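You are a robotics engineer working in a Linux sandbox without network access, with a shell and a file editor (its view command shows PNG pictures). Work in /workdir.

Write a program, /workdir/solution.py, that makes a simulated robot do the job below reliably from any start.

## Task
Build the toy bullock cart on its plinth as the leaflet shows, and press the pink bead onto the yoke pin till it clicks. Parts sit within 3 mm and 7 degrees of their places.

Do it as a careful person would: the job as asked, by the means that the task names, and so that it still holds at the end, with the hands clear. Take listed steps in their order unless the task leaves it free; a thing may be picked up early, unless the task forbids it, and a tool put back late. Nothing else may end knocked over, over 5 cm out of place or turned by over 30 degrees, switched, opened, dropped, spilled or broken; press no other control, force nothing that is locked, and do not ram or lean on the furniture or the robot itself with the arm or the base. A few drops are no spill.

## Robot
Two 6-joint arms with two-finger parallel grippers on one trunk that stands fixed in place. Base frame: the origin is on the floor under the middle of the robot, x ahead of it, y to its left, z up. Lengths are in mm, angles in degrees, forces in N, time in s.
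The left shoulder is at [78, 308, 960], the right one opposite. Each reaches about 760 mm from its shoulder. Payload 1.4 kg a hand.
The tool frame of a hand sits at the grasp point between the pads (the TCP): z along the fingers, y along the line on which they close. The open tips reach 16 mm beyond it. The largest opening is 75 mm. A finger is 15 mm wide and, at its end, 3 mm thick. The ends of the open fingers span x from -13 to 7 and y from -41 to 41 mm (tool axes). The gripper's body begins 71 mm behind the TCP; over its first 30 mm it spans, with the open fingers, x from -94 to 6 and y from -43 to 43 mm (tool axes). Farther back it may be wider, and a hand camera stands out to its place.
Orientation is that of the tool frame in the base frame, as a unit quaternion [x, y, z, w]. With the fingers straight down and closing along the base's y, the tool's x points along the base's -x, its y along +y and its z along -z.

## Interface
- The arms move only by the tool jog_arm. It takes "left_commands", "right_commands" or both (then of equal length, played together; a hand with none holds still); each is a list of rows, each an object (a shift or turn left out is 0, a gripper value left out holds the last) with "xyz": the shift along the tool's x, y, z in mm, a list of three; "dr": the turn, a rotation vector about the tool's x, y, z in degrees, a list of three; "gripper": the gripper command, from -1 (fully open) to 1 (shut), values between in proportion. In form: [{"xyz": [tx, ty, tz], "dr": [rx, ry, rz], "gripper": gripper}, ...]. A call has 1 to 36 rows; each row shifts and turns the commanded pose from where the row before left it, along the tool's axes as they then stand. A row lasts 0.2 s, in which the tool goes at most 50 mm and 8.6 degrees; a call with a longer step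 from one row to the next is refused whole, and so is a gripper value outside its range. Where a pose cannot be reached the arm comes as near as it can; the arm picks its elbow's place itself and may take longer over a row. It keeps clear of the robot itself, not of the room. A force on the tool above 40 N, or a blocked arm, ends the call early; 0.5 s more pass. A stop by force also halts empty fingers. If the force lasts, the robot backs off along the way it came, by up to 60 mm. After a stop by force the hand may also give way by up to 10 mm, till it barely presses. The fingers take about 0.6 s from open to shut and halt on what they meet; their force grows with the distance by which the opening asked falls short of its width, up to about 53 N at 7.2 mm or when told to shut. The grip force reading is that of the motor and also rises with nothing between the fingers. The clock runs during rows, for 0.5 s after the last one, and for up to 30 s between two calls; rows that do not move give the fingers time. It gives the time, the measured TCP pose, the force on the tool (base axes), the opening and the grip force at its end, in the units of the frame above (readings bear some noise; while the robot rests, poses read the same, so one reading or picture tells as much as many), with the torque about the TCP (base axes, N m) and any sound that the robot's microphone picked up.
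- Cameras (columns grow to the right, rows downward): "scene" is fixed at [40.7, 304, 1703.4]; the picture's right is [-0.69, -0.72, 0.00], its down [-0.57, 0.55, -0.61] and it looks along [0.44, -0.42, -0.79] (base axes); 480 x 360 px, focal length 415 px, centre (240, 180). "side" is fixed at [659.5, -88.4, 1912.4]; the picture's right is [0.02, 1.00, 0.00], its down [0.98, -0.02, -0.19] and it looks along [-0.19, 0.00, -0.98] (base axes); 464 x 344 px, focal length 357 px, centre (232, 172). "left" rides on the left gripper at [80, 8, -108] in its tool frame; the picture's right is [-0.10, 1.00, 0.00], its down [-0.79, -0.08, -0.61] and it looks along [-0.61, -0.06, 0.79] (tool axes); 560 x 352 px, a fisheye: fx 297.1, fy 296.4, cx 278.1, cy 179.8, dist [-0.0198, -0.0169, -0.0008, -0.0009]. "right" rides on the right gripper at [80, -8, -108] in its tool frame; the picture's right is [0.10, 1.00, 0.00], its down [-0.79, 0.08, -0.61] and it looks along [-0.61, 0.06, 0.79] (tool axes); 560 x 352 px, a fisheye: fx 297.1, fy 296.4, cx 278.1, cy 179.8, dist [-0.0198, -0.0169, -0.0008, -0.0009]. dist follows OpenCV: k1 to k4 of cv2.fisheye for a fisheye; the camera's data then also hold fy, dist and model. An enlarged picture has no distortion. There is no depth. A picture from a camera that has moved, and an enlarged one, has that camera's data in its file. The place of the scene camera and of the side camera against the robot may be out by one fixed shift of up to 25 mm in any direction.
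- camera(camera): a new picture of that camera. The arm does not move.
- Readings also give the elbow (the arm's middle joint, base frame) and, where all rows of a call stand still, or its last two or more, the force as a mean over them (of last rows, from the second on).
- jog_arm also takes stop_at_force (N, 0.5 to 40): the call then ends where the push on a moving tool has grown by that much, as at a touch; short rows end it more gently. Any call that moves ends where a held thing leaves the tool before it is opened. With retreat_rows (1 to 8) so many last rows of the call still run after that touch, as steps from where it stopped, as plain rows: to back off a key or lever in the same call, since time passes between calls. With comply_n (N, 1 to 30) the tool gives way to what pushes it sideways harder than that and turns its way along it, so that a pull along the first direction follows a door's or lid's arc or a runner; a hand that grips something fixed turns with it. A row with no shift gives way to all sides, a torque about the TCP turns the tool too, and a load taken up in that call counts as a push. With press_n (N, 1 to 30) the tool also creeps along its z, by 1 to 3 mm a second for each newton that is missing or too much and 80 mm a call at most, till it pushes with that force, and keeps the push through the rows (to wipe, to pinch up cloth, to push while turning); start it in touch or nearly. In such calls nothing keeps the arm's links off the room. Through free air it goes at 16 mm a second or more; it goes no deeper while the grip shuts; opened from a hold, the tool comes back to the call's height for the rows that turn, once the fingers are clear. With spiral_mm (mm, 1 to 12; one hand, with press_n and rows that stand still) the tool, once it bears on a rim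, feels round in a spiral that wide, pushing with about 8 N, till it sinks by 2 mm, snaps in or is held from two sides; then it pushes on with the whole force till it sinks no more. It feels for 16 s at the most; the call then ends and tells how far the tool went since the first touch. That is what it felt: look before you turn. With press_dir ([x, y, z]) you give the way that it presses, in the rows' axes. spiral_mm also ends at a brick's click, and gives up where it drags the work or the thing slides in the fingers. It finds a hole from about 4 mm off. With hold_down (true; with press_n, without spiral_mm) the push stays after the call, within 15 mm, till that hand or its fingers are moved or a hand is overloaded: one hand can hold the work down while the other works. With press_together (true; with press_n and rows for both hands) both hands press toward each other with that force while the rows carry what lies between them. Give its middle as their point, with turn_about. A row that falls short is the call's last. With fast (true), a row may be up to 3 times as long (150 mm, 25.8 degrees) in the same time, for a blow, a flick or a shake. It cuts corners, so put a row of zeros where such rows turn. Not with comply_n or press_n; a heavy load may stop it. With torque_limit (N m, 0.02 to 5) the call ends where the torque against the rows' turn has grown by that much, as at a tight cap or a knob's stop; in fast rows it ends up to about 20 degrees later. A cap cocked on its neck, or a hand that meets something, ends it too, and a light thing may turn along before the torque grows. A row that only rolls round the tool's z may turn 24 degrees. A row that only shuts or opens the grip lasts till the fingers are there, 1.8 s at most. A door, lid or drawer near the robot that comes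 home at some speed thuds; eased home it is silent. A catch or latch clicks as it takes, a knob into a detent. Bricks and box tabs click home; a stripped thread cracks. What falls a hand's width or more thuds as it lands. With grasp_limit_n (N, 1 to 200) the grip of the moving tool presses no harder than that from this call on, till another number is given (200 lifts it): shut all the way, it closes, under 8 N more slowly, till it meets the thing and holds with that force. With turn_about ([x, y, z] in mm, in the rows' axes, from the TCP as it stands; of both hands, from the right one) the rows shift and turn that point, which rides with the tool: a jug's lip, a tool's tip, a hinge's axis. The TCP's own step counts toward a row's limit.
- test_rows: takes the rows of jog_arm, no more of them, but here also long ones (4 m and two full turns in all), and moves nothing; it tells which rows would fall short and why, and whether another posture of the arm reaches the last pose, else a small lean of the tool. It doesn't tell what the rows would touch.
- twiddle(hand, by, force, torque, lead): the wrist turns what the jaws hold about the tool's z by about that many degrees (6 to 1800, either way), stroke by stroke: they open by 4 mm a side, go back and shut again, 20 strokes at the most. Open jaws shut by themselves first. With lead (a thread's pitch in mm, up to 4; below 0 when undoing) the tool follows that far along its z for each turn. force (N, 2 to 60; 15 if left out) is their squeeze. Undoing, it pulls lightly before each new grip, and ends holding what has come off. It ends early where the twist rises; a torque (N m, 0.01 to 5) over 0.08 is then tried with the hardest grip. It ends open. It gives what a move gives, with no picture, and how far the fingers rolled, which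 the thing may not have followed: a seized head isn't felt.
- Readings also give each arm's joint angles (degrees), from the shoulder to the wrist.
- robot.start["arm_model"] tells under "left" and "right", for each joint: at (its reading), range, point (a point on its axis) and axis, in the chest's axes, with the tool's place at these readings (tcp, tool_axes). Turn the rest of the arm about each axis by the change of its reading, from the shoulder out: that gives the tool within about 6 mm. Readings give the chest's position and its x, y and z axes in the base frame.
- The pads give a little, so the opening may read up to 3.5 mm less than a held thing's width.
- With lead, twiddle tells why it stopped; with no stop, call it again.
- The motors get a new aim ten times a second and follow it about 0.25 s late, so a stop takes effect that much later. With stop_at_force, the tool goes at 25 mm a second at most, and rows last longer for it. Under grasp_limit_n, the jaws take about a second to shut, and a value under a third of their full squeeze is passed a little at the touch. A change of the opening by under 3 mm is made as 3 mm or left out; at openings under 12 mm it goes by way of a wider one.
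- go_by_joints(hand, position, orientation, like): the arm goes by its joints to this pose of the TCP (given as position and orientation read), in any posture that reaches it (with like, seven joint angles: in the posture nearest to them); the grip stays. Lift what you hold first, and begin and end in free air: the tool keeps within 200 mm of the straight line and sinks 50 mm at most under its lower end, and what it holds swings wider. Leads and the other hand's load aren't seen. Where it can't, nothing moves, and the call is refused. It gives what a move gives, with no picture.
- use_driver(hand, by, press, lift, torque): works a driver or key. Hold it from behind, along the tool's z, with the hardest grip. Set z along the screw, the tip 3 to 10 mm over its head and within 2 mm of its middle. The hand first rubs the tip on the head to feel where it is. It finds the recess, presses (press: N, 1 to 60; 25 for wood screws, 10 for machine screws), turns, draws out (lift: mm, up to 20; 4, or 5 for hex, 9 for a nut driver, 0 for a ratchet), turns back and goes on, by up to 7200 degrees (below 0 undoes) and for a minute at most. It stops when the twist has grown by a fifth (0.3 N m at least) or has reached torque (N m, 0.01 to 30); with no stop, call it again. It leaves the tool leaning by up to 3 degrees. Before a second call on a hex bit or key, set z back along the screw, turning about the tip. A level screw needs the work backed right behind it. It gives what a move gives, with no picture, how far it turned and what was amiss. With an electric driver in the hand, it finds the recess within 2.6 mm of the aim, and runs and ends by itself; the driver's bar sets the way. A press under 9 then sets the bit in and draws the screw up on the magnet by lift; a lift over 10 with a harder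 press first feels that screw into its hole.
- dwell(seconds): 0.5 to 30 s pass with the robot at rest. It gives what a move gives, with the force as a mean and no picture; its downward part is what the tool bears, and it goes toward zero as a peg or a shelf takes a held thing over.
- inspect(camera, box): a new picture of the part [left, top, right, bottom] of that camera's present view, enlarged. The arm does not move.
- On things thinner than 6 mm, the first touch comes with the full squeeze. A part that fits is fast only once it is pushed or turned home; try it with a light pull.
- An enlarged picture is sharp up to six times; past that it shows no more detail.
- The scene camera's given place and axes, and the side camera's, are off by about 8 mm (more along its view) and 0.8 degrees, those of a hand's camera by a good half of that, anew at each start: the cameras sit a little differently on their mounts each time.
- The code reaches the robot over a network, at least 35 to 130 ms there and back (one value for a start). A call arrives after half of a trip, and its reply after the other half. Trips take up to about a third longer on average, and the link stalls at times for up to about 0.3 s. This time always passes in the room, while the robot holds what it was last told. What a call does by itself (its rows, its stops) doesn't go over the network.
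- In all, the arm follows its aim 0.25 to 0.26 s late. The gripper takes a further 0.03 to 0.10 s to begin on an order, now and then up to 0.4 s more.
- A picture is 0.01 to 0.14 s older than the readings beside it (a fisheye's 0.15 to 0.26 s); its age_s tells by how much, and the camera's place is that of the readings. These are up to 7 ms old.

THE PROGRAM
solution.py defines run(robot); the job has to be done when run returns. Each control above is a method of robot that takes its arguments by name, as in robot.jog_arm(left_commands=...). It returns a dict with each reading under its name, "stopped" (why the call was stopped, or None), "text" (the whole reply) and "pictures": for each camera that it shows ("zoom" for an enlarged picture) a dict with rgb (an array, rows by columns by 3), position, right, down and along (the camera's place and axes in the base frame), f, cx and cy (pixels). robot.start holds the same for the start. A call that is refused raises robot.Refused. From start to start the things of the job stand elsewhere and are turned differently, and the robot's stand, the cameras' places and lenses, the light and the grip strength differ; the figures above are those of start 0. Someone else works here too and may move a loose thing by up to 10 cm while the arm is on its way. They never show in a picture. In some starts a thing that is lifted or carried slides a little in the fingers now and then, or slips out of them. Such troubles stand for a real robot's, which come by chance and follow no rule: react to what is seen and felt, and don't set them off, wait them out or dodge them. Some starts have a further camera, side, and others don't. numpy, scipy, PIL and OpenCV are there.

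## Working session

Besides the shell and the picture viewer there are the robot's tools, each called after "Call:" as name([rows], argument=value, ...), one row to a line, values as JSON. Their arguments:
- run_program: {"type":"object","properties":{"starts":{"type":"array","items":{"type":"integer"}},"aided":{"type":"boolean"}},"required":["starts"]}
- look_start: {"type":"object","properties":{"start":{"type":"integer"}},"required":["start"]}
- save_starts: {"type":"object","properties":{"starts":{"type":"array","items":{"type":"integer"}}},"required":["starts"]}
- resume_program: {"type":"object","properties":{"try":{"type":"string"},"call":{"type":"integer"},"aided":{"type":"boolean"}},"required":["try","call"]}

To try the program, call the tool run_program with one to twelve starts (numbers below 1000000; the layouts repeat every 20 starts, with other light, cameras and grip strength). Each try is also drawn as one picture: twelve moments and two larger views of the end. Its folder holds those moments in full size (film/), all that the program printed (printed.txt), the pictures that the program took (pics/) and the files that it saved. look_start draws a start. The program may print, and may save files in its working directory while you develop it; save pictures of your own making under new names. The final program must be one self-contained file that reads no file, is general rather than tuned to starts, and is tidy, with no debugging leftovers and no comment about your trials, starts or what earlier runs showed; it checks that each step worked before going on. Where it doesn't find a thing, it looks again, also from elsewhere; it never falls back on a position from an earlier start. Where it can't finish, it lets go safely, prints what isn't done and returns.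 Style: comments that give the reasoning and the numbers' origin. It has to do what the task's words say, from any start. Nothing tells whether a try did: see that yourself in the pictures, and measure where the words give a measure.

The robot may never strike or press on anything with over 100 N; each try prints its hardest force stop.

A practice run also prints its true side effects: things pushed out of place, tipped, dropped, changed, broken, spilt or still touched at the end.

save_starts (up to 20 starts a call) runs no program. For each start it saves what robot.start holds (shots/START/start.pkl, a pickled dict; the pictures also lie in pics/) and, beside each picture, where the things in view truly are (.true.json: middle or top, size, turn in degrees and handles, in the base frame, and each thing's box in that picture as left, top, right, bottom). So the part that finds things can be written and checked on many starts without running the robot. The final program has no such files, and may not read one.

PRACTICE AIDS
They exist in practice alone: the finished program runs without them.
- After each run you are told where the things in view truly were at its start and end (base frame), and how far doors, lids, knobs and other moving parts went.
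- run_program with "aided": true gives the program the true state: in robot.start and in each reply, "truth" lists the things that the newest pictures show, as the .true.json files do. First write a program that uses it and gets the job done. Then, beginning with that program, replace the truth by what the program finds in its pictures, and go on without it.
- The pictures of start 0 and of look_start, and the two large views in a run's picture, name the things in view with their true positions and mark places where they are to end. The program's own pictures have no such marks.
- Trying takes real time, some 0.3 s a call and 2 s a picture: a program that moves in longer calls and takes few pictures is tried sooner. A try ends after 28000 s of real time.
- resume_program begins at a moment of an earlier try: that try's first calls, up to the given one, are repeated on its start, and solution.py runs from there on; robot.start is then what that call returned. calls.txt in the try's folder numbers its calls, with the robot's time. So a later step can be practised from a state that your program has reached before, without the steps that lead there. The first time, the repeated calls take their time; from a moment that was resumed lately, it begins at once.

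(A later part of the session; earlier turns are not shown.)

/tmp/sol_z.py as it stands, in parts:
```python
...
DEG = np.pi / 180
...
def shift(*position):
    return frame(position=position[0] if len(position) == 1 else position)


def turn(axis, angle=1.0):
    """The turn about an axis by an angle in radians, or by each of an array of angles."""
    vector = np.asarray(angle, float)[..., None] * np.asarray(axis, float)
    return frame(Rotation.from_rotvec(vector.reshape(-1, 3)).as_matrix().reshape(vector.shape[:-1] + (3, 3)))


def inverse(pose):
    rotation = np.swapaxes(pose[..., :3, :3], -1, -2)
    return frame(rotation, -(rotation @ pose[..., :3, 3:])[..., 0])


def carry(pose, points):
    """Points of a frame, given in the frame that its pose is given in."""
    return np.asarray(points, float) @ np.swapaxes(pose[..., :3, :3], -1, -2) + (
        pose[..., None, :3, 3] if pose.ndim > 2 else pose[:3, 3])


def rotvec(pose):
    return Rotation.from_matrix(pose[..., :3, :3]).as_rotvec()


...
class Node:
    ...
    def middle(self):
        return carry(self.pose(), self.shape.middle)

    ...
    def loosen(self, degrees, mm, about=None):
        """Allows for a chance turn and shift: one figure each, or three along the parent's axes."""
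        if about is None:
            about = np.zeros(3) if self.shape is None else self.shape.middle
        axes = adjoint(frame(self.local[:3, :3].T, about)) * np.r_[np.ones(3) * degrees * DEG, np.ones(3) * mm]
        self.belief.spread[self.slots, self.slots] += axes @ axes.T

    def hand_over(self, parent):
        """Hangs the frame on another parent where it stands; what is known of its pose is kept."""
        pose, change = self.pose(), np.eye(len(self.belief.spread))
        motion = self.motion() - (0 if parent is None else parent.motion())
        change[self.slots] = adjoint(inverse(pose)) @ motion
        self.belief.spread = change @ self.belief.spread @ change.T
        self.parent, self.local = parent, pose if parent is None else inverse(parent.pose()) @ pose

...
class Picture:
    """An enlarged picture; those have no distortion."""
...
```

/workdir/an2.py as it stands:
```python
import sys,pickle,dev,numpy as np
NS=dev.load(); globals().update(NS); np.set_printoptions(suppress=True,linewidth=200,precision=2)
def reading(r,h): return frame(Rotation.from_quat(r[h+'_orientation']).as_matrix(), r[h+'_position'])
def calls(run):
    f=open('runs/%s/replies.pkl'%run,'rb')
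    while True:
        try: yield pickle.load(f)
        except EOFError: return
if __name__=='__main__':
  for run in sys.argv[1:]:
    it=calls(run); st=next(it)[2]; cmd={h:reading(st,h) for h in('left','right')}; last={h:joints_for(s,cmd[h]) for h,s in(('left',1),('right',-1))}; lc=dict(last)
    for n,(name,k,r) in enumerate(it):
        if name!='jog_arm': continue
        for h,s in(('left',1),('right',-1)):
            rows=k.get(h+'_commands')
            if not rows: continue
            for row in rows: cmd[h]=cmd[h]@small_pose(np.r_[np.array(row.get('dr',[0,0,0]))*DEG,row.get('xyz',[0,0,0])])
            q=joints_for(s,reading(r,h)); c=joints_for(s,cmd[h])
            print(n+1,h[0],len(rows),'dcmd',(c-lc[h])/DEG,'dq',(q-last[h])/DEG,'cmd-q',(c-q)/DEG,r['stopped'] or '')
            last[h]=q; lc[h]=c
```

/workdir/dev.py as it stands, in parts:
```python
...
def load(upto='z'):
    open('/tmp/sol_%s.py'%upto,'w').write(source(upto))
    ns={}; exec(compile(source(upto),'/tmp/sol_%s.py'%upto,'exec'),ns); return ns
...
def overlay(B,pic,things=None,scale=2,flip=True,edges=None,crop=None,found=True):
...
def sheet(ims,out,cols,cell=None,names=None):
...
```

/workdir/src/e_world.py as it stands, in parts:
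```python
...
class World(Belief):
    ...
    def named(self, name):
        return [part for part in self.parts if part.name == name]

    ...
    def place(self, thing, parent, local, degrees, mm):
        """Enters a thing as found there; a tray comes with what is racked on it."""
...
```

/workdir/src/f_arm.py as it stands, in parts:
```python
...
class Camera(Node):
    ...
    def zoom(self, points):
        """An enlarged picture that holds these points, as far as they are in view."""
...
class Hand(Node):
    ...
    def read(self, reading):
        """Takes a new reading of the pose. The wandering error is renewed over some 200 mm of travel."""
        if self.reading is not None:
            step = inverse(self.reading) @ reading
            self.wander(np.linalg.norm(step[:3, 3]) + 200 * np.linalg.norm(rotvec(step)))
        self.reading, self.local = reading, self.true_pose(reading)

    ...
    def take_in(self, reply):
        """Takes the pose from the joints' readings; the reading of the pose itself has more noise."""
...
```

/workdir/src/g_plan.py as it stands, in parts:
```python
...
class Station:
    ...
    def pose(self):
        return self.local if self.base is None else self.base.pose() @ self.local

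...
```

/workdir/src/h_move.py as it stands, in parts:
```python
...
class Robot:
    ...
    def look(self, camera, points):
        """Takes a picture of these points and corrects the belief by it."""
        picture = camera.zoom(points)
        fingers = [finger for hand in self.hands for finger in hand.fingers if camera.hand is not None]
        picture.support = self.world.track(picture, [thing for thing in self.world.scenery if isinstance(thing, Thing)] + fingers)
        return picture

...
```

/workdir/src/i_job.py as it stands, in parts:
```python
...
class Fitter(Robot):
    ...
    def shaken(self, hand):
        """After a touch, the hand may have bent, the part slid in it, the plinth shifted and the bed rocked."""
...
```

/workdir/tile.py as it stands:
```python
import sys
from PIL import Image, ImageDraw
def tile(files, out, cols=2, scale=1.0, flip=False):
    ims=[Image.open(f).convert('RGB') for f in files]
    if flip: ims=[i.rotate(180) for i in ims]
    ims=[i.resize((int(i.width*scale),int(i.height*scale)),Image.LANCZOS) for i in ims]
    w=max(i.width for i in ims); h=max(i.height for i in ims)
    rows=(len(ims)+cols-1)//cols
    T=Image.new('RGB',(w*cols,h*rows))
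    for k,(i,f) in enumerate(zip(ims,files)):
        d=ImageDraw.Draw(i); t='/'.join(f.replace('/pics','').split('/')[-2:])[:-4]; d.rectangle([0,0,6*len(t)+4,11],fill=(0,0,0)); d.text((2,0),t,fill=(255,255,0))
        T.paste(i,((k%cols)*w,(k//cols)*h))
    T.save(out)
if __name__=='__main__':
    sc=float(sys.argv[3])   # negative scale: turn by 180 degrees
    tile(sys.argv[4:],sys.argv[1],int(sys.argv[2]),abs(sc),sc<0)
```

```bash
cd /workdir && cat fit.py | head -80; python - <<'EOF'
import sys,pickle,cv2,numpy as np
sys.path.insert(0,'/workdir')
import dev
from an2 import calls
ims=[]
for n,(name,k,r) in enumerate(calls('022_start3')):
    if n in (106,156,148): ims.append(cv2.resize(r['pictures']['zoom']['rgb'][::-1,::-1],None,fx=1.5,fy=1.5,interpolation=cv2.INTER_CUBIC))
ims=[(255*(i/255)**.7).astype(np.uint8) for i in ims]
ims.append(cv2.imread('runs/022_start3/o/0156.jpg')[...,::-1])
dev.sheet(ims,'out',2)
EOF
```

```text
import sys,time; sys.path.insert(0,'/workdir')
from dev import *
from kin0 import camT
import scipy.sparse as sp, scipy.sparse.linalg as spl
NS=load('c'); globals().update(NS)
PF='/workdir/src/b_parts.py'
SRC=open(PF).read(); theta=np.array([float(x) for x in NUM.findall(SRC)])
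where=[]
for m in NUM.finditer(SRC):
    ls=SRC.rfind('\n',0,m.start())+1
    where.append(None if SRC[ls]!=' ' else re.findall(r'def (\w+)',SRC[:m.start()])[-1])
cnt=iter(range(10**6)); CODE=compile(NUM.sub(lambda m:'TH[%d]'%next(cnt),SRC),'parts','exec')
KINDS={n:(n+'_shape',()) for n in 'plinth bed wheel linchpin churn driver bead rail yoke bullock left_tray right_tray'.split()}
KINDS.update(red=('stake_shape',('red',)),yellow=('stake_shape',('yellow',)),fp=('finger_shape',(1,)),fm=('finger_shape',(-1,)))
def build(th,only=None):
    ns=dict(NS); ns['TH']=th; exec(CODE,ns)
    return {k:ns[f](*a) for k,(f,a) in KINDS.items() if only in(None,'peg','tray_shape',f)},ns
S,PN=build(theta)
TABLE=Shape([box('table',(250,1100),(-900,900),(700,740))],80,80)
def picT(p):
    R=np.c_[p['right'],p['down'],p['along']]; return frame(Rotation.from_matrix(R).as_matrix(),p['position'])
def rz(d): return turn(Z,d*DEG)
class Sess:
    def __init__(s,start):
        s.B=B=Belief(); s.pics=[]; s.mount={}; s.start=start; s.tools={}
        t=Node(B,'table',TABLE); B.scenery.append(t); s.by={}
        s.f=[Node(B,k,S[k]) for k in('fp','fm')]
        T=truth(start); g=lambda n:[t for t in T if t['name'].endswith(n)]
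        up=((.3,.3,.7),(.6,.6,.3))
        p=g('plinth')[0]; s.add('plinth',shift(*p['centre'][:2],740)@rz(p['yaw']),(.05,.05,.5),(.5,.5,.05))
        p=g('bed')[0]; A=shift(*p['centre'][:2],756)@rz(p['yaw']); s.add('bed',A@shift(-57,0,20),(.5,.5,.6),1)
        tr=s.add('left_tray',A@shift(-57,0,0)@rz(90)@shift(-PN['BED_AT'][0],-PN['BED_AT'][1],0),(.05,.05,.7),(1,1,.1))
        for p in g('wheel'): s.add('wheel',shift(*p['centre'])@rz(p['yaw']+90)@turn(Y,90*DEG),1.5,.7)
        for p in g('stake'): s.add(p['name'].split()[0],shift(*p['centre'][:2],756),(.7,.7,.01),(.5,.5,.1))
        rails=sorted(g('rail'),key=lambda t:t['centre'][0])
        for p in rails: s.add('rail',shift(*p['centre'][:2],764)@rz(p['yaw']),*up)
        A=shift(*rails[0]['centre'][:2],756)@rz(rails[0]['yaw']+90)
        s.add('yoke',A@shift(90,0,8)@rz(90),(.3,.3,1),(2,2,.3))
        s.add('right_tray',A@shift(.5,-63,0),(.05,.05,.7),(1,1,.1))
        for p in g('bullock'):
            if p['tilt']==0: s.add('bullock',shift(*p['centre'][:2],p['foot_top_z'][0])@rz(p['yaw'])@shift(-13,0,0),(.3,.3,1),(2,2,.3))
        for p in g('linchpin'):
            if p['tilt']<10: s.add('linchpin',shift(*p['centre'])@shift(0,0,-3),(2,2,.01),.6)
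        for p in g('churn'):
            if p['tilt']<10: s.add('churn',shift(*p['centre'])@shift(0,0,-19),(1,1,.01),.6)
    def add(s,k,T,deg,mm):
        b=Node(s.B,k,S[k]); b.put(None,T,np.array(deg),np.array(mm)); s.B.scenery.append(b); s.by.setdefault(k,[]).append(b); return b
    def pic(s,f,use=None):
        d=pk('/workdir/runs/'+f); h=d['hand']; B=s.B
        if h not in s.mount:
            c=s.mount[h]=Node(B,'cam')
            if h in('left','right'): c.put(None,camT(h),.5,3.5)
            else: c.put(None,picT(d['pic']),.8,14)
        p=Picture(d['pic'],s.mount[h]); p.name=f; p.hand=h; p.use=use; p.tool=None; p.raw=d['pic']['rgb']; p.read=d['read']
        if h in('left','right'):
            T=picT(d['pic'])@inverse(camT(h)); p.T=T
            for T0,n in s.tools.get(h,[]):
                if np.linalg.norm(T0[:3,3]-T[:3,3])<1.5 and np.linalg.norm(rotvec(inverse(T0)@T))<.004 and not any(k in f for k in('bedtop','bedside','calL03','calR03','plinthR')): p.tool=n
            if p.tool is None:
                p.tool=Node(B,'tool'); p.tool.put(None,T,3.5,12); s.tools.setdefault(h,[]).append((T,p.tool))
            p.w=d['read'][h+'_grip_width']
        s.pics.append(p); return p
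    def select(s,p):
        B=s.B; B.scenery=[b for b in B.scenery if b not in s.f]
        if p.tool is not None:
            p.camera.parent=p.tool
            for f,sd in zip(s.f,(1,-1)): f.parent=p.tool; f.local=shift(0,sd*p.w/2,0)
            B.scenery+=s.f
        return [b for b in B.scenery[1:] if p.use is None or b.name in p.use]
    def init(s,skip=()):
        s.prior=s.B.spread.copy(); s.local0=[n.local.copy() for n in s.B.nodes]
        for p in s.pics:
            th=[b for b in s.select(p) if b.name not in skip]
            keep=s.B.spread.copy()
            p.res=s.B.track(p,th); s.B.spread=.2*keep+.8*s.B.spread
    def ray(s,p,u,v,z):
        s.select(p); r=p.rays(p.size[None]-1.-np.array([[u,v]]))[0]; e=p.camera.pose()[:3,3]; return e+r*(z-e[2])/r[2]
def solve(sessions,blur,free=None,reach=9,sig=1.5):
    global theta,S,PN
    Edges.REACH=reach
```

View /workdir/v/out.png

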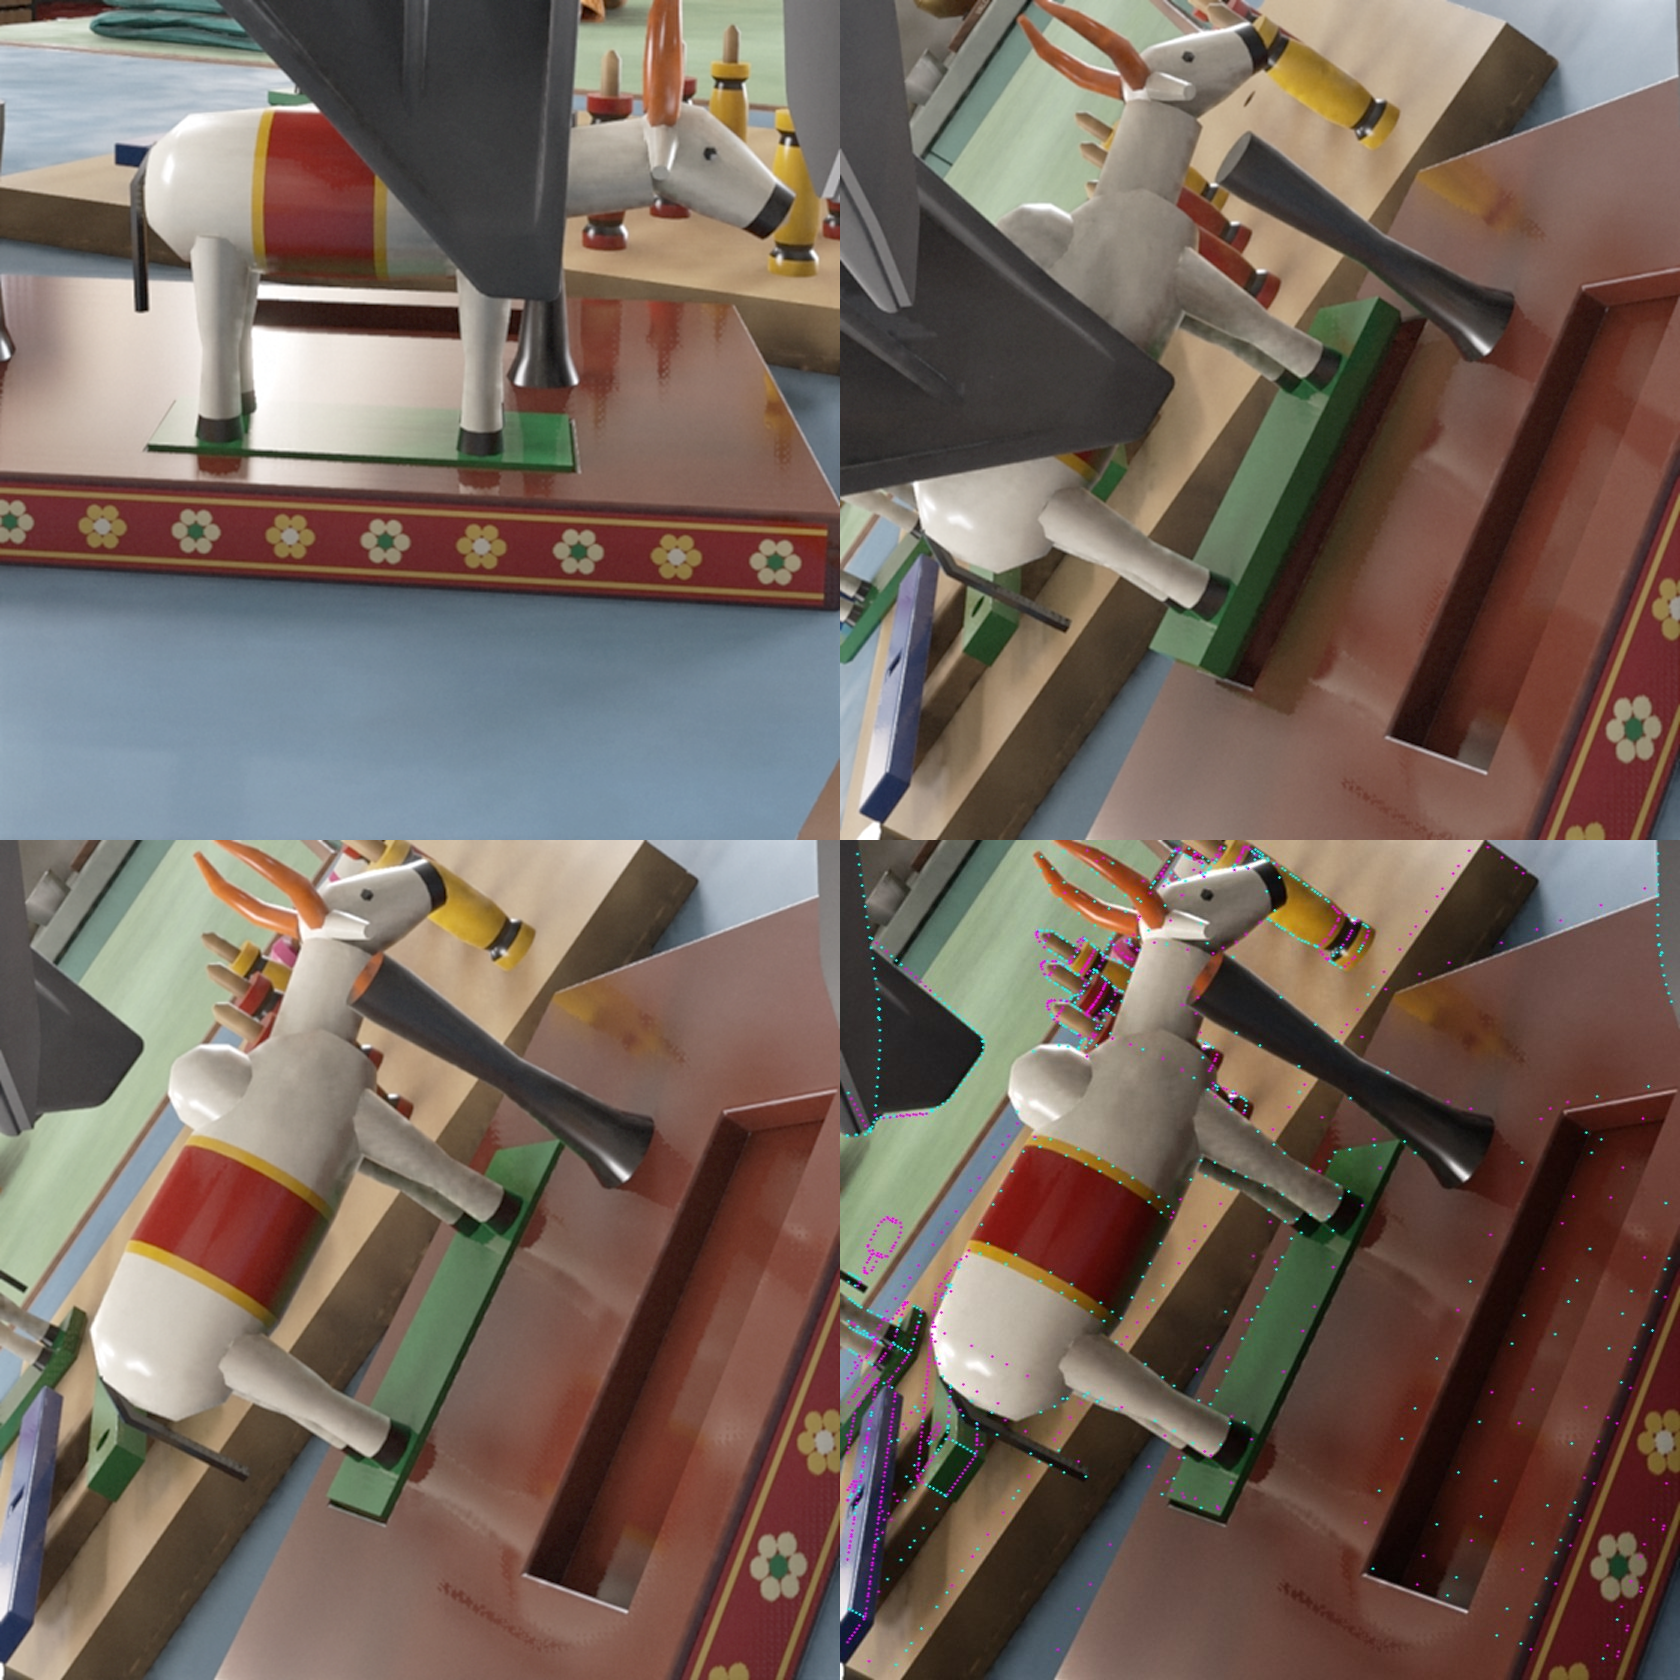

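```bash
cd /workdir && python tile.py v/out.png 2 1 runs/022_start3/o/0{148,151,152,155}.jpg; grep "^\[1\(48\|5[1256]\) .*look" runs/022_start3/log.txt | cut -c1-250
```

```text
[148 246/374]     look left tray 0.31 stake 0.61 stake 0.62 stake 0.76 stake 0.36 stake 0.53 stake 0.55 rail 0.14 rail 0.26 yoke 0.13 bullo 0.49 bullo 0.55 plint 0.37 finge 0.79 finge 0.62
[151 250/380]     look right tray 0.89 bullo 0.68 plint 0.76 finge 0.75 finge 0.76
[152 250/382]     look left tray 0.34 stake 0.53 stake 0.51 stake 0.48 stake 0.41 stake 0.56 rail 0.25 yoke 0.15 bullo 0.27 bullo 0.48 drive 0.51 plint 0.32 finge 0.77 finge 0.86 finge 0.76
[155 255/387]     look right tray 0.89 bullo 0.70 plint 0.76 finge 0.79 finge 0.85
[156 255/389]     look left tray 0.20 stake 0.51 stake 0.51 stake 0.50 stake 0.46 stake 0.55 rail 0.28 yoke 0.16 bullo 0.40 bullo 0.71 drive 0.52 linch 0.12 plint 0.37 finge 0.81 finge 0.85 finge 0.61
```

View /workdir/v/out.png

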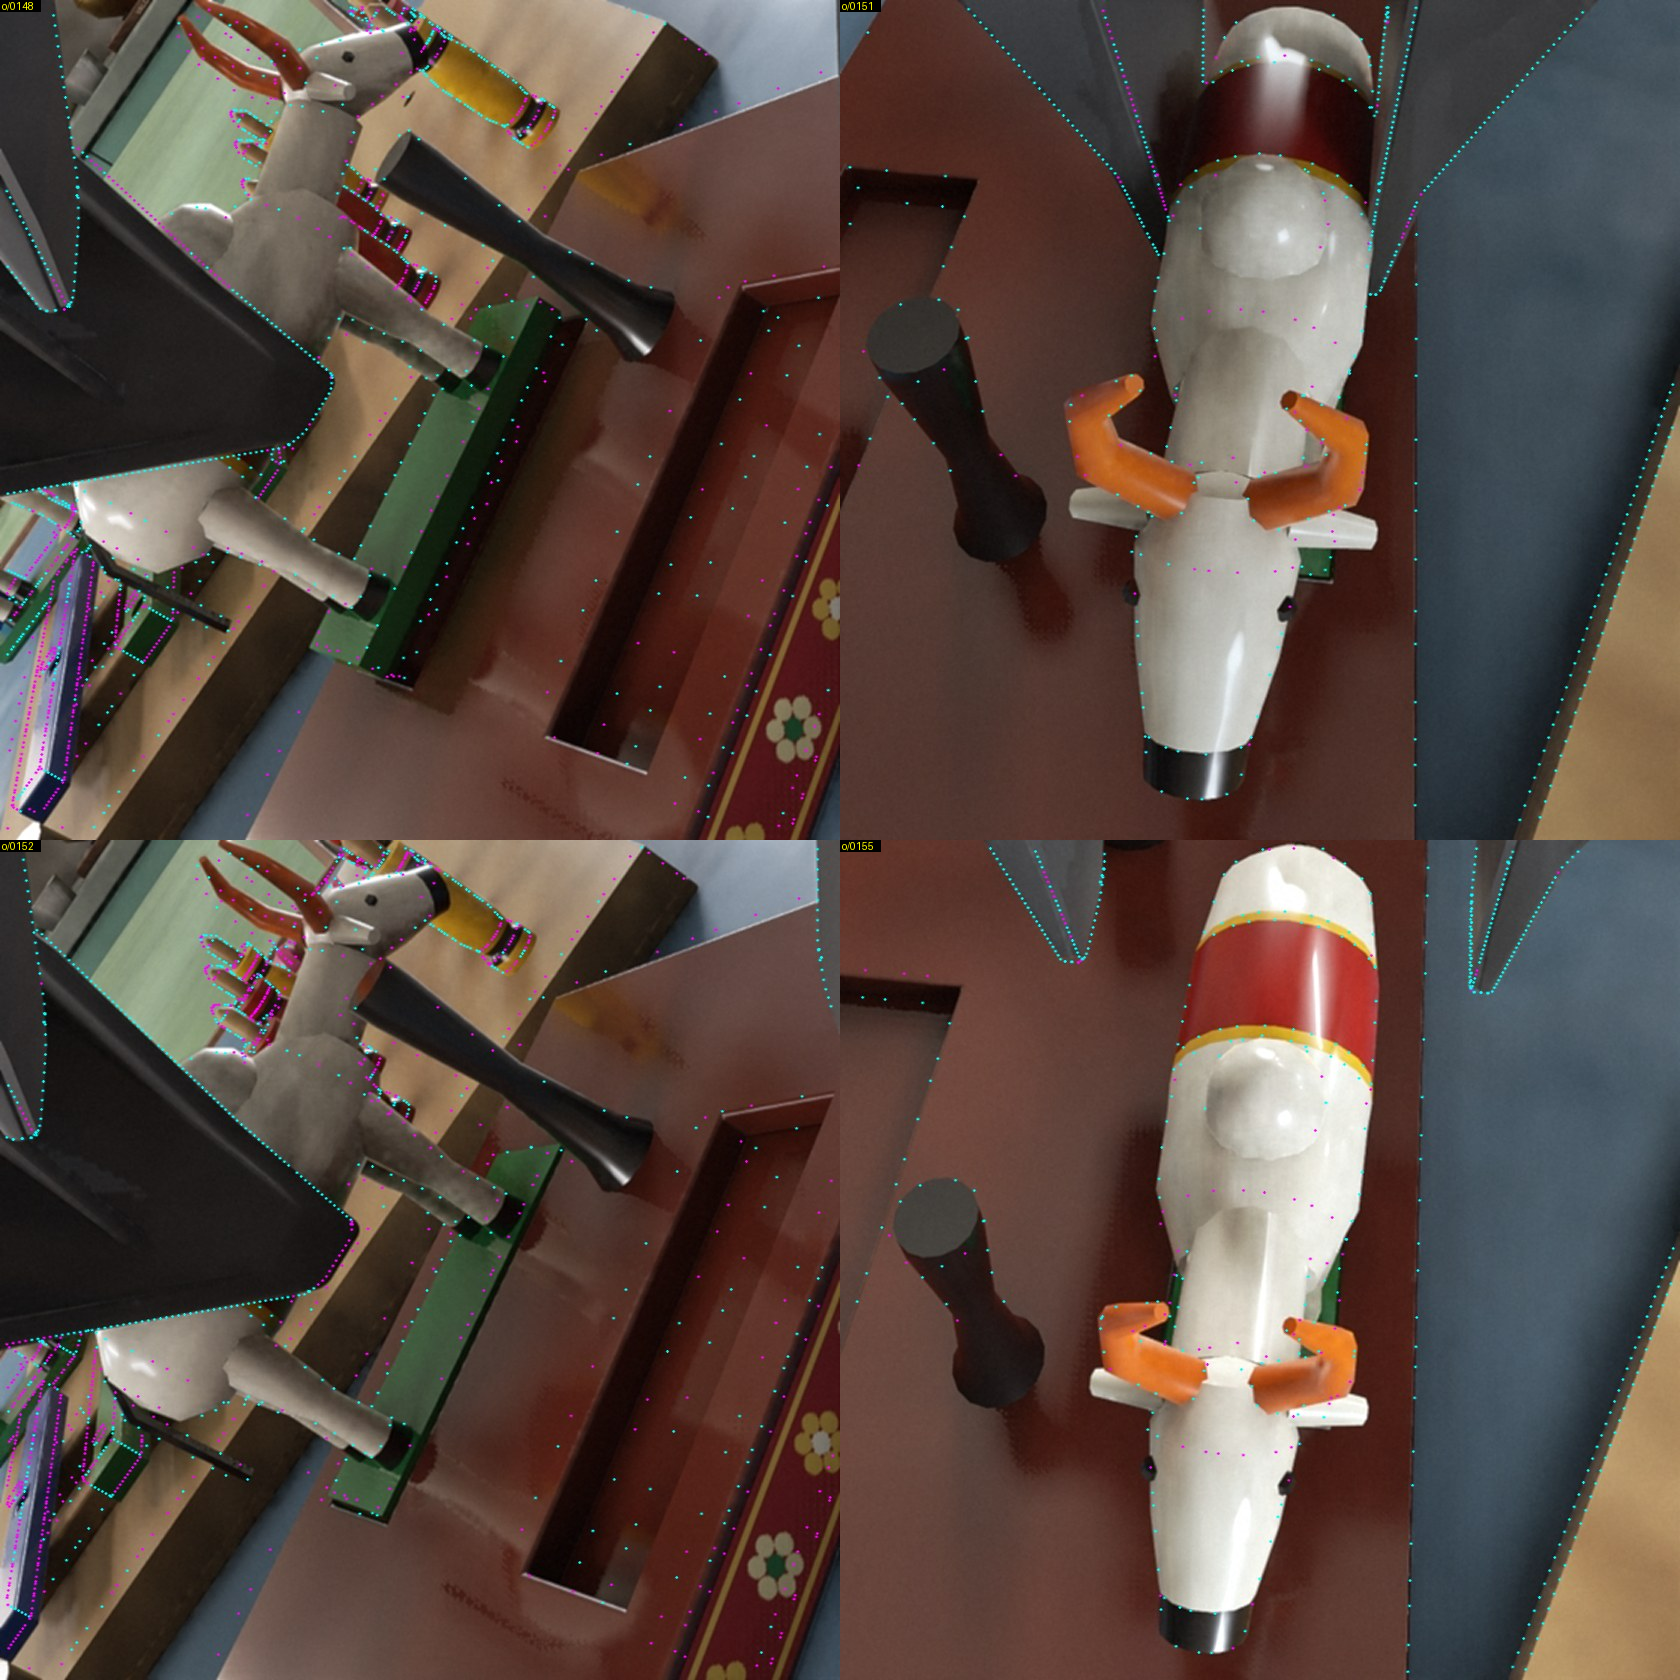

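```bash
cd /workdir && cat > retrack.py <<'EOF'
"""re-tracks the pictures of a run from a checkpoint with the present sources; saves the state before each look"""
import sys,time,os,copy; sys.path.insert(0,'/workdir')
import dev,hook,numpy as np,cv2,pickle
NS=dev.load(); globals().update(NS); np.set_printoptions(suppress=True,linewidth=200,precision=1,legacy='1.25')
def calls(run):
    f=open('/workdir/runs/%s/replies.pkl'%run,'rb')
    while True:
        try: yield pickle.load(f)
        except EOFError: return
def start(run,ck):
    job=hook.load(NS,None,'/workdir/runs/%s/ck/%04d.pkl'%(run,ck)); return job
def walk(run,ck,upto,fix=None,draw=None,base=0):
    job=start(run,ck); w=job.world
    if fix: fix(job)
    for n,(name,k,r) in enumerate(calls(run),base):
        if n<=ck: continue
        if n>upto: break
        if name=='jog_arm':
            for h in job.hands:
                rows=k.get(h.name+'_commands')
                if not rows: continue
                g=[row['gripper'] for row in rows if 'gripper' in row]; w0=h.width; h.take_in(r)
                if g and g[-1]==1 and h.width>3:
                    t=min(w.parts+[w.plinth],key=lambda t:np.linalg.norm(carry(t.pose(),t.shape.points)-h.pose()[:3,3],axis=1).min())
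                    t.hand_over(h); h.held=t; t.loosen(2.5,1)
                elif g and h.held is not None and h.width>w0+2:
                    t=h.held; t.hand_over(None); h.held=None; t.loosen(3,2); job.shaken(h)
                elif h.held is not None and (np.linalg.norm(h.force)>6 or 'press_n' in k or len(rows)>3): job.shaken(h)
        elif name=='inspect':
            cam=[c for c in job.cameras+[h.camera for h in job.hands] if c.name==k['camera']][0]
            yield n,job,cam,r['pictures']['zoom']
def things_of(job,cam):
    return [t for t in job.world.scenery if isinstance(t,Thing)]+[f for h in job.hands for f in h.fingers if cam.hand is not None]
def show(job,p,data,f):
    p.raw=data['rgb']; cv2.imwrite(f,dev.overlay(job.world,p,scale=1.5,flip=p.camera.hand is not None,edges=getattr(p,'edges',[]))[...,::-1],[1,88])
def fix1(job):
    job.world.place(job.world.plinth,None,shift(404,-50,740)@turn(Z,-90*DEG),np.array([.1,.1,3]),np.array([10,10,.1]))
FIX={'022_start1':fix1}
if __name__=='__main__':
    run,ck,upto=sys.argv[1],int(sys.argv[2]),int(sys.argv[3]); d='/tmp/rt_'+run; os.makedirs(d,exist_ok=True)
    for n,job,cam,data in walk(run,ck,upto,FIX.get(run)):
        t=time.time(); e0=cam.hand.errors.copy() if cam.hand else 0; p=job.see(Picture(data,cam)); t=time.time()-t
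        s=''
        if cam.hand: e=cam.hand.errors; e=e[:6]+e[6:]; s='%s %s'%(e[:3]/DEG,e[3:])
        b=min(job.world.named('bullock'),key=lambda b:np.linalg.norm(b.middle()-job.world.plinth.middle())); r=inverse(job.world.plinth.pose())@b.pose()
        print(n,cam.name[0],'%.1fs'%t,s,(r[:3,3],rotvec(r)/DEG) if abs(r[:3,3]).max()<100 else '',' '.join('%s %.2f'%(t.name.split()[-1][:4],v) for t,v in p.support.items() if t.name in('plinth','right tray','left tray','bullock','bed')))
        show(job,p,data,'%s/%04d.jpg'%(d,n))
EOF
python - <<'EOF'
def sub(f,a,b,n=1):
    s=open('/workdir/src/'+f).read(); assert s.count(a)>=1,(f,a); open('/workdir/src/'+f,'w').write(s.replace(a,b) if n==0 else s.replace(a,b,n))
sub('h_move.py','''        picture = camera.zoom(points)
        fingers = [finger for hand in self.hands for finger in hand.fingers if camera.hand is not None]
''','''        return self.see(camera.zoom(points))

    def see(self, picture):
        fingers = [finger for hand in self.hands for finger in hand.fingers if picture.camera.hand is not None]
''')
EOF
time python retrack.py 022_start3 52 160
```

```text
54 r 0.6s [ 2.3 -0.7  2.3] [-6.3 -3.9  0.9]  tray 0.78 bull 0.72 bull 0.73 plin 0.67
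56 r 0.4s [ 2.6 -0.6  2.6] [-5.4 -2.   0.7]  tray 0.69 bull 0.55 bull 0.68
61 r 0.6s [ 2.6 -0.8  2.6] [-5.  -0.7 -0.8]  tray 0.79 bull 0.65 bull 0.71 plin 0.72
63 r 0.4s [ 1.5 -0.6  2.8] [-7.  -3.1  0.3] (array([ 65.4, -39.2,  37.7]), array([ 1.2, -0.8,  0.4])) tray 0.85 bull 0.71 plin 0.74
66 r 0.2s [ 1.2 -1.   2.7] [-7.9 -3.3 -0.5] (array([ 61.4, -35.2,  24.9]), array([ 0.4,  0.5, -0. ])) bull 0.62 plin 0.73
67 l 1.0s [-1.2 -0.2 -1.8] [-9.5  1.6  0.8] (array([ 61.9, -35.4,  23.7]), array([ 0.7, -0.2,  0.3])) tray 0.68 bull 0.81 bull 0.65 plin 0.75
75 r 0.2s [-0.3  0.4  2.9] [-7.  -2.8 -3.7] (array([ 60.5, -38.2,  19.4]), array([0.7, 0.6, 0.1])) bull 0.65 plin 0.54
76 l 0.8s [-1.2 -0.3 -1.7] [-9.6 -0.1  0.6] (array([ 61.5, -38.1,  20.6]), array([0.8, 0.1, 0.3])) tray 0.18 bull 0.60 bull 0.44 plin 0.67
85 r 0.2s [-0.2  0.1  2.5] [-5.1 -5.6 -1.9] (array([ 62.2, -41.2,  17.5]), array([0.4, 1.8, 1. ])) bull 0.65 plin 0.22
86 l 0.9s [-1.2 -0.3 -1.8] [-10.8  -0.7   0.5] (array([ 60.3, -44.2,  20.9]), array([0.4, 3.3, 2.1])) tray 0.19 bull 0.56 bull 0.67 plin 0.68
89 r 0.2s [ 0.2 -1.4  3.3] [-6.8 -6.3  1.3] (array([ 60.6, -45.5,  20.5]), array([0.1, 3.2, 1.6])) bull 0.62 plin 0.26
90 l 0.9s [-1.2 -0.3 -1.7] [-11.   -0.8   0.4] (array([ 60.4, -46.8,  21.3]), array([-0.1,  3.3,  2.2])) tray 0.18 bull 0.53 bull 0.68 plin 0.69
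98 r 0.2s [ 0.2 -1.3  3.4] [-7.6 -5.6  1.2] (array([ 64.1, -46. ,  11.8]), array([0.8, 1.1, 1.6])) bull 0.61 plin 0.24
99 l 0.9s [-1.2 -0.3 -1.7] [-10.7  -0.4   0.4] (array([ 63.7, -47. ,  13.6]), array([0.5, 1.1, 1.9])) tray 0.14 bull 0.61 bull 0.61 plin 0.67
101 r 0.2s [ 0.6 -1.3  3.6] [-6.2 -5.5  2. ] (array([ 60.1, -48.4,   9.7]), array([0.1, 5.6, 1.5])) bull 0.22 plin 0.25
102 l 0.9s [-1.2 -0.3 -1.7] [-10.8  -0.4   0.4] (array([ 63.5, -48.6,  13.7]), array([0.4, 0.3, 1.1])) tray 0.17 bull 0.62 bull 0.64 plin 0.66
105 r 0.3s [1.6 1.  2. ] [  0.3 -13.9  -0.6] (array([ 78.7, -41.8,  -4.6]), array([ 0.8, -3.2, -0.3])) bull 0.14 plin 0.75
106 l 0.7s [-1.2 -0.3 -1.7] [-10.9  -0.3   0.3] (array([ 80.7, -43.7,  -5. ]), array([ 0.8, -3.2, -0.4])) tray 0.20 bull 0.20 plin 0.65
112 r 0.3s [-1.1 -1.4  2.2] [ -3.7 -12.7  -1.4] (array([ 67.9, -38. ,   6.9]), array([ 2.9, -0.4, -0.4])) bull 0.77 plin 0.63
114 r 0.3s [-1.4 -0.9  2.1] [ -4.5 -15.4  -0.7] (array([ 68.4, -38.1,   7.9]), array([ 2.9, -0.5, -0.4])) bull 0.70 plin 0.61
117 r 0.2s [-1.2 -0.9  2.2] [ -3.8 -14.9  -1.4] (array([ 68.6, -38.1,   8.2]), array([ 2.8, -0.6, -0.4])) bull 0.69 plin 0.65
125 r 0.3s [ 0.9 -0.5  2.2] [  0.2 -14.5   1. ] (array([ 63.7, -38.5,  43.9]), array([-1. , -0.8,  0.3])) bull 0.71 plin 0.69
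127 r 0.5s [ 1.5 -1.1  3. ] [-6.3 -6.4  0.4] (array([69.7, 30.6, 34.9]), array([ 0.5, -0.7,  0.2])) tray 0.53 bull 0.73 plin 0.22
130 r 0.3s [ 2.  -0.9  3.2] [-3.7 -6.3  0. ] (array([62.4, 38.2, 24.5]), array([ 0.1, -0.2,  0. ])) tray 0.87 bull 0.68 plin 0.78
131 l 0.9s [ 0.   0.1 -2.4] [-7.7  1.6 -0.1] (array([62.7, 38.1, 24.3]), array([ 0.1, -0.5,  0.1])) tray 0.76 bull 0.72 bull 0.74 plin 0.71
137 r 0.6s [ 2.  -1.1  3.4] [-6.1 -5.6 -0. ] (array([60. , 37.3, 18.9]), array([-0.3,  0.3,  0. ])) tray 0.88 bull 0.68 plin 0.77
138 l 0.7s [ 0.   0.1 -2.5] [-7.3  1.8  0.2] (array([60.3, 37.2, 18.6]), array([-0.4, -0.2,  0.1])) tray 0.61 bull 0.64 bull 0.72 plin 0.65
142 r 0.3s [ 1.9 -1.   3.2] [-5.8 -5.9 -0.3] (array([60.8, 39.2, 19.2]), array([ 0.1, -0.1, -0.3])) tray 0.88 bull 0.69 plin 0.77
143 l 0.6s [ 0.   0.2 -2.5] [-6.6  1.7  0.2] (array([60.6, 39. , 18.4]), array([ 0.2, -0.3, -0.3])) tray 0.31 bull 0.52 bull 0.70 plin 0.46
147 r 0.3s [ 1.9 -0.9  3.3] [-5.2 -5.7 -1.2] (array([60.8, 38.2, 19. ]), array([-0. , -0.1, -0.2])) tray 0.87 bull 0.68 plin 0.77
148 l 0.6s [ 0.1  0.2 -2.5] [-6.   1.7  0.2] (array([60.8, 38. , 18.1]), array([-0.1, -0.4, -0.2])) tray 0.26 bull 0.47 bull 0.68 plin 0.37
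151 r 0.4s [ 2.1 -0.6  3.3] [-4.7 -5.9 -0.5] (array([62.6, 38.2, 10.3]), array([ 0. ,  0.5, -0.4])) tray 0.89 bull 0.69 plin 0.76
152 l 0.7s [ 0.1  0.1 -2.5] [-6.2  0.8  0.2] (array([63.1, 37.7,  8.9]), array([-0.5, -0.5, -0.4])) tray 0.20 bull 0.27 bull 0.51 plin 0.27
155 r 0.3s [1.9 0.6 3.1] [-3.4 -6.2 -1.4] (array([63.9, 38.1,  9.8]), array([-0.4, -1.1, -0.4])) tray 0.88 bull 0.70 plin 0.76
156 l 0.6s [ 0.1  0.1 -2.5] [-6.3  0.1  0.2] (array([62.8, 37.9,  9. ]), array([-0.3, -0.4, -0.4])) tray 0.17 bull 0.40 bull 0.71 plin 0.42
real	0m19.409s
user	0m33.543s
sys	0m0.280s
```

```bash
cd /workdir && python - <<'EOF'
from retrack import *
last=None;prev=None
for n,(name,k,r) in enumerate(calls('022_start3')):
    if 60<n<160:
        if name=='jog_arm':
            q=r['left_joint angles']
            if q!=last: print(n,'t %.1f'%r['t'],list(k)[0],q)
            last=q
        elif k['camera']=='left':
            p=r['pictures']['zoom']; print('  pic',n,r.get('t'),np.array(p['position']),k['box'],p.get('age_s'))
EOF
```

```text
62 t 127.4 right_commands [-74.9, -5.1, 0.0, 94.9, 80.8, 90.5, 0.1]
65 t 134.0 left_commands [38.3, 18.0, 0.0, 128.2, -9.1, 74.2, -9.4]
  pic 67 None [296.9 127.2 857.2] [194, 46, 328, 204] 0.164
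68 t 136.7 right_commands [38.3, 18.1, 0.0, 128.3, -9.1, 74.2, -9.4]
70 t 139.4 right_commands [38.3, 18.1, 0.0, 128.3, -9.2, 74.2, -9.4]
  pic 76 None [296.4 127.9 856.5] [204, 54, 334, 203] 0.158
77 t 146.9 right_commands [38.3, 18.1, 0.0, 128.4, -9.2, 74.1, -9.4]
82 t 153.3 right_commands [38.3, 18.2, 0.0, 128.4, -9.2, 74.1, -9.4]
84 t 155.9 right_commands [38.3, 18.2, 0.0, 128.4, -9.2, 74.1, -9.5]
  pic 86 None [295.8 127.9 855.6] [203, 54, 335, 199] 0.17
87 t 157.9 right_commands [38.3, 18.2, 0.0, 128.5, -9.2, 74.1, -9.5]
  pic 90 None [295.7 128.  855.5] [203, 54, 335, 199] 0.183
93 t 164.0 right_commands [38.3, 18.2, 0.0, 128.5, -9.3, 74.1, -9.5]
  pic 99 None [295.4 128.5 855.2] [202, 54, 335, 192] 0.168
100 t 187.8 right_commands [38.3, 18.3, 0.0, 128.6, -9.3, 74.1, -9.5]
  pic 102 None [295.3 128.8 854.4] [206, 55, 335, 189] 0.182
104 t 192.2 right_commands [38.3, 18.3, 0.0, 128.6, -9.4, 74.1, -9.5]
  pic 106 None [295.2 128.8 854.3] [204, 55, 335, 192] 0.171
107 t 194.5 left_commands [37.3, 18.3, 0.0, 128.6, -9.3, 74.1, -9.6]
108 t 196.4 left_commands [33.4, 8.1, 0.0, 132.3, -1.9, 71.9, -12.7]
109 t 197.8 right_commands [33.4, 8.0, 0.0, 132.4, -1.9, 71.9, -12.7]
111 t 205.5 right_commands [33.3, 8.0, 0.0, 132.5, -1.8, 71.9, -12.7]
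118 t 212.0 right_commands [33.3, 7.9, 0.0, 132.6, -1.8, 71.9, -12.7]
124 t 220.8 right_commands [33.3, 7.9, 0.0, 132.6, -1.8, 71.8, -12.7]
126 t 223.7 right_commands [33.2, 7.9, 0.0, 132.7, -1.8, 71.8, -12.7]
128 t 225.4 right_commands [33.2, 7.8, 0.0, 132.7, -1.8, 71.8, -12.7]
129 t 228.6 left_commands [50.6, 32.5, 0.0, 128.8, -39.4, 90.1, -64.6]
  pic 131 None [393.7  75.4 860.9] [210, 51, 348, 208] 0.163
132 t 231.5 right_commands [50.6, 32.5, 0.0, 128.7, -39.4, 90.1, -64.6]
133 t 232.9 right_commands [50.7, 32.5, 0.0, 128.7, -39.4, 90.1, -64.6]
  pic 138 None [394.1  74.6 861.1] [219, 52, 351, 202] 0.189
139 t 239.2 right_commands [50.7, 32.6, 0.0, 128.6, -39.4, 90.1, -64.6]
  pic 143 None [394.2  74.3 861.2] [219, 52, 350, 202] 0.163
145 t 245.1 right_commands [50.7, 32.6, 0.0, 128.5, -39.4, 90.1, -64.7]
  pic 148 None [394.4  74.2 861.2] [218, 52, 350, 202] 0.183
149 t 248.6 right_commands [50.7, 32.6, 0.0, 128.5, -39.5, 90.1, -64.7]
  pic 152 None [394.5  73.9 861.3] [218, 51, 341, 199] 0.175
154 t 255.1 right_commands [50.7, 32.7, 0.0, 128.4, -39.5, 90.1, -64.7]
  pic 156 None [394.6  73.7 861.4] [218, 51, 340, 198] 0.169
157 t 257.3 left_commands [50.0, 32.6, 0.0, 128.5, -39.5, 89.8, -64.8]
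158 t 259.3 left_commands [48.9, 22.2, 0.0, 138.3, -38.8, 88.8, -65.0]
```

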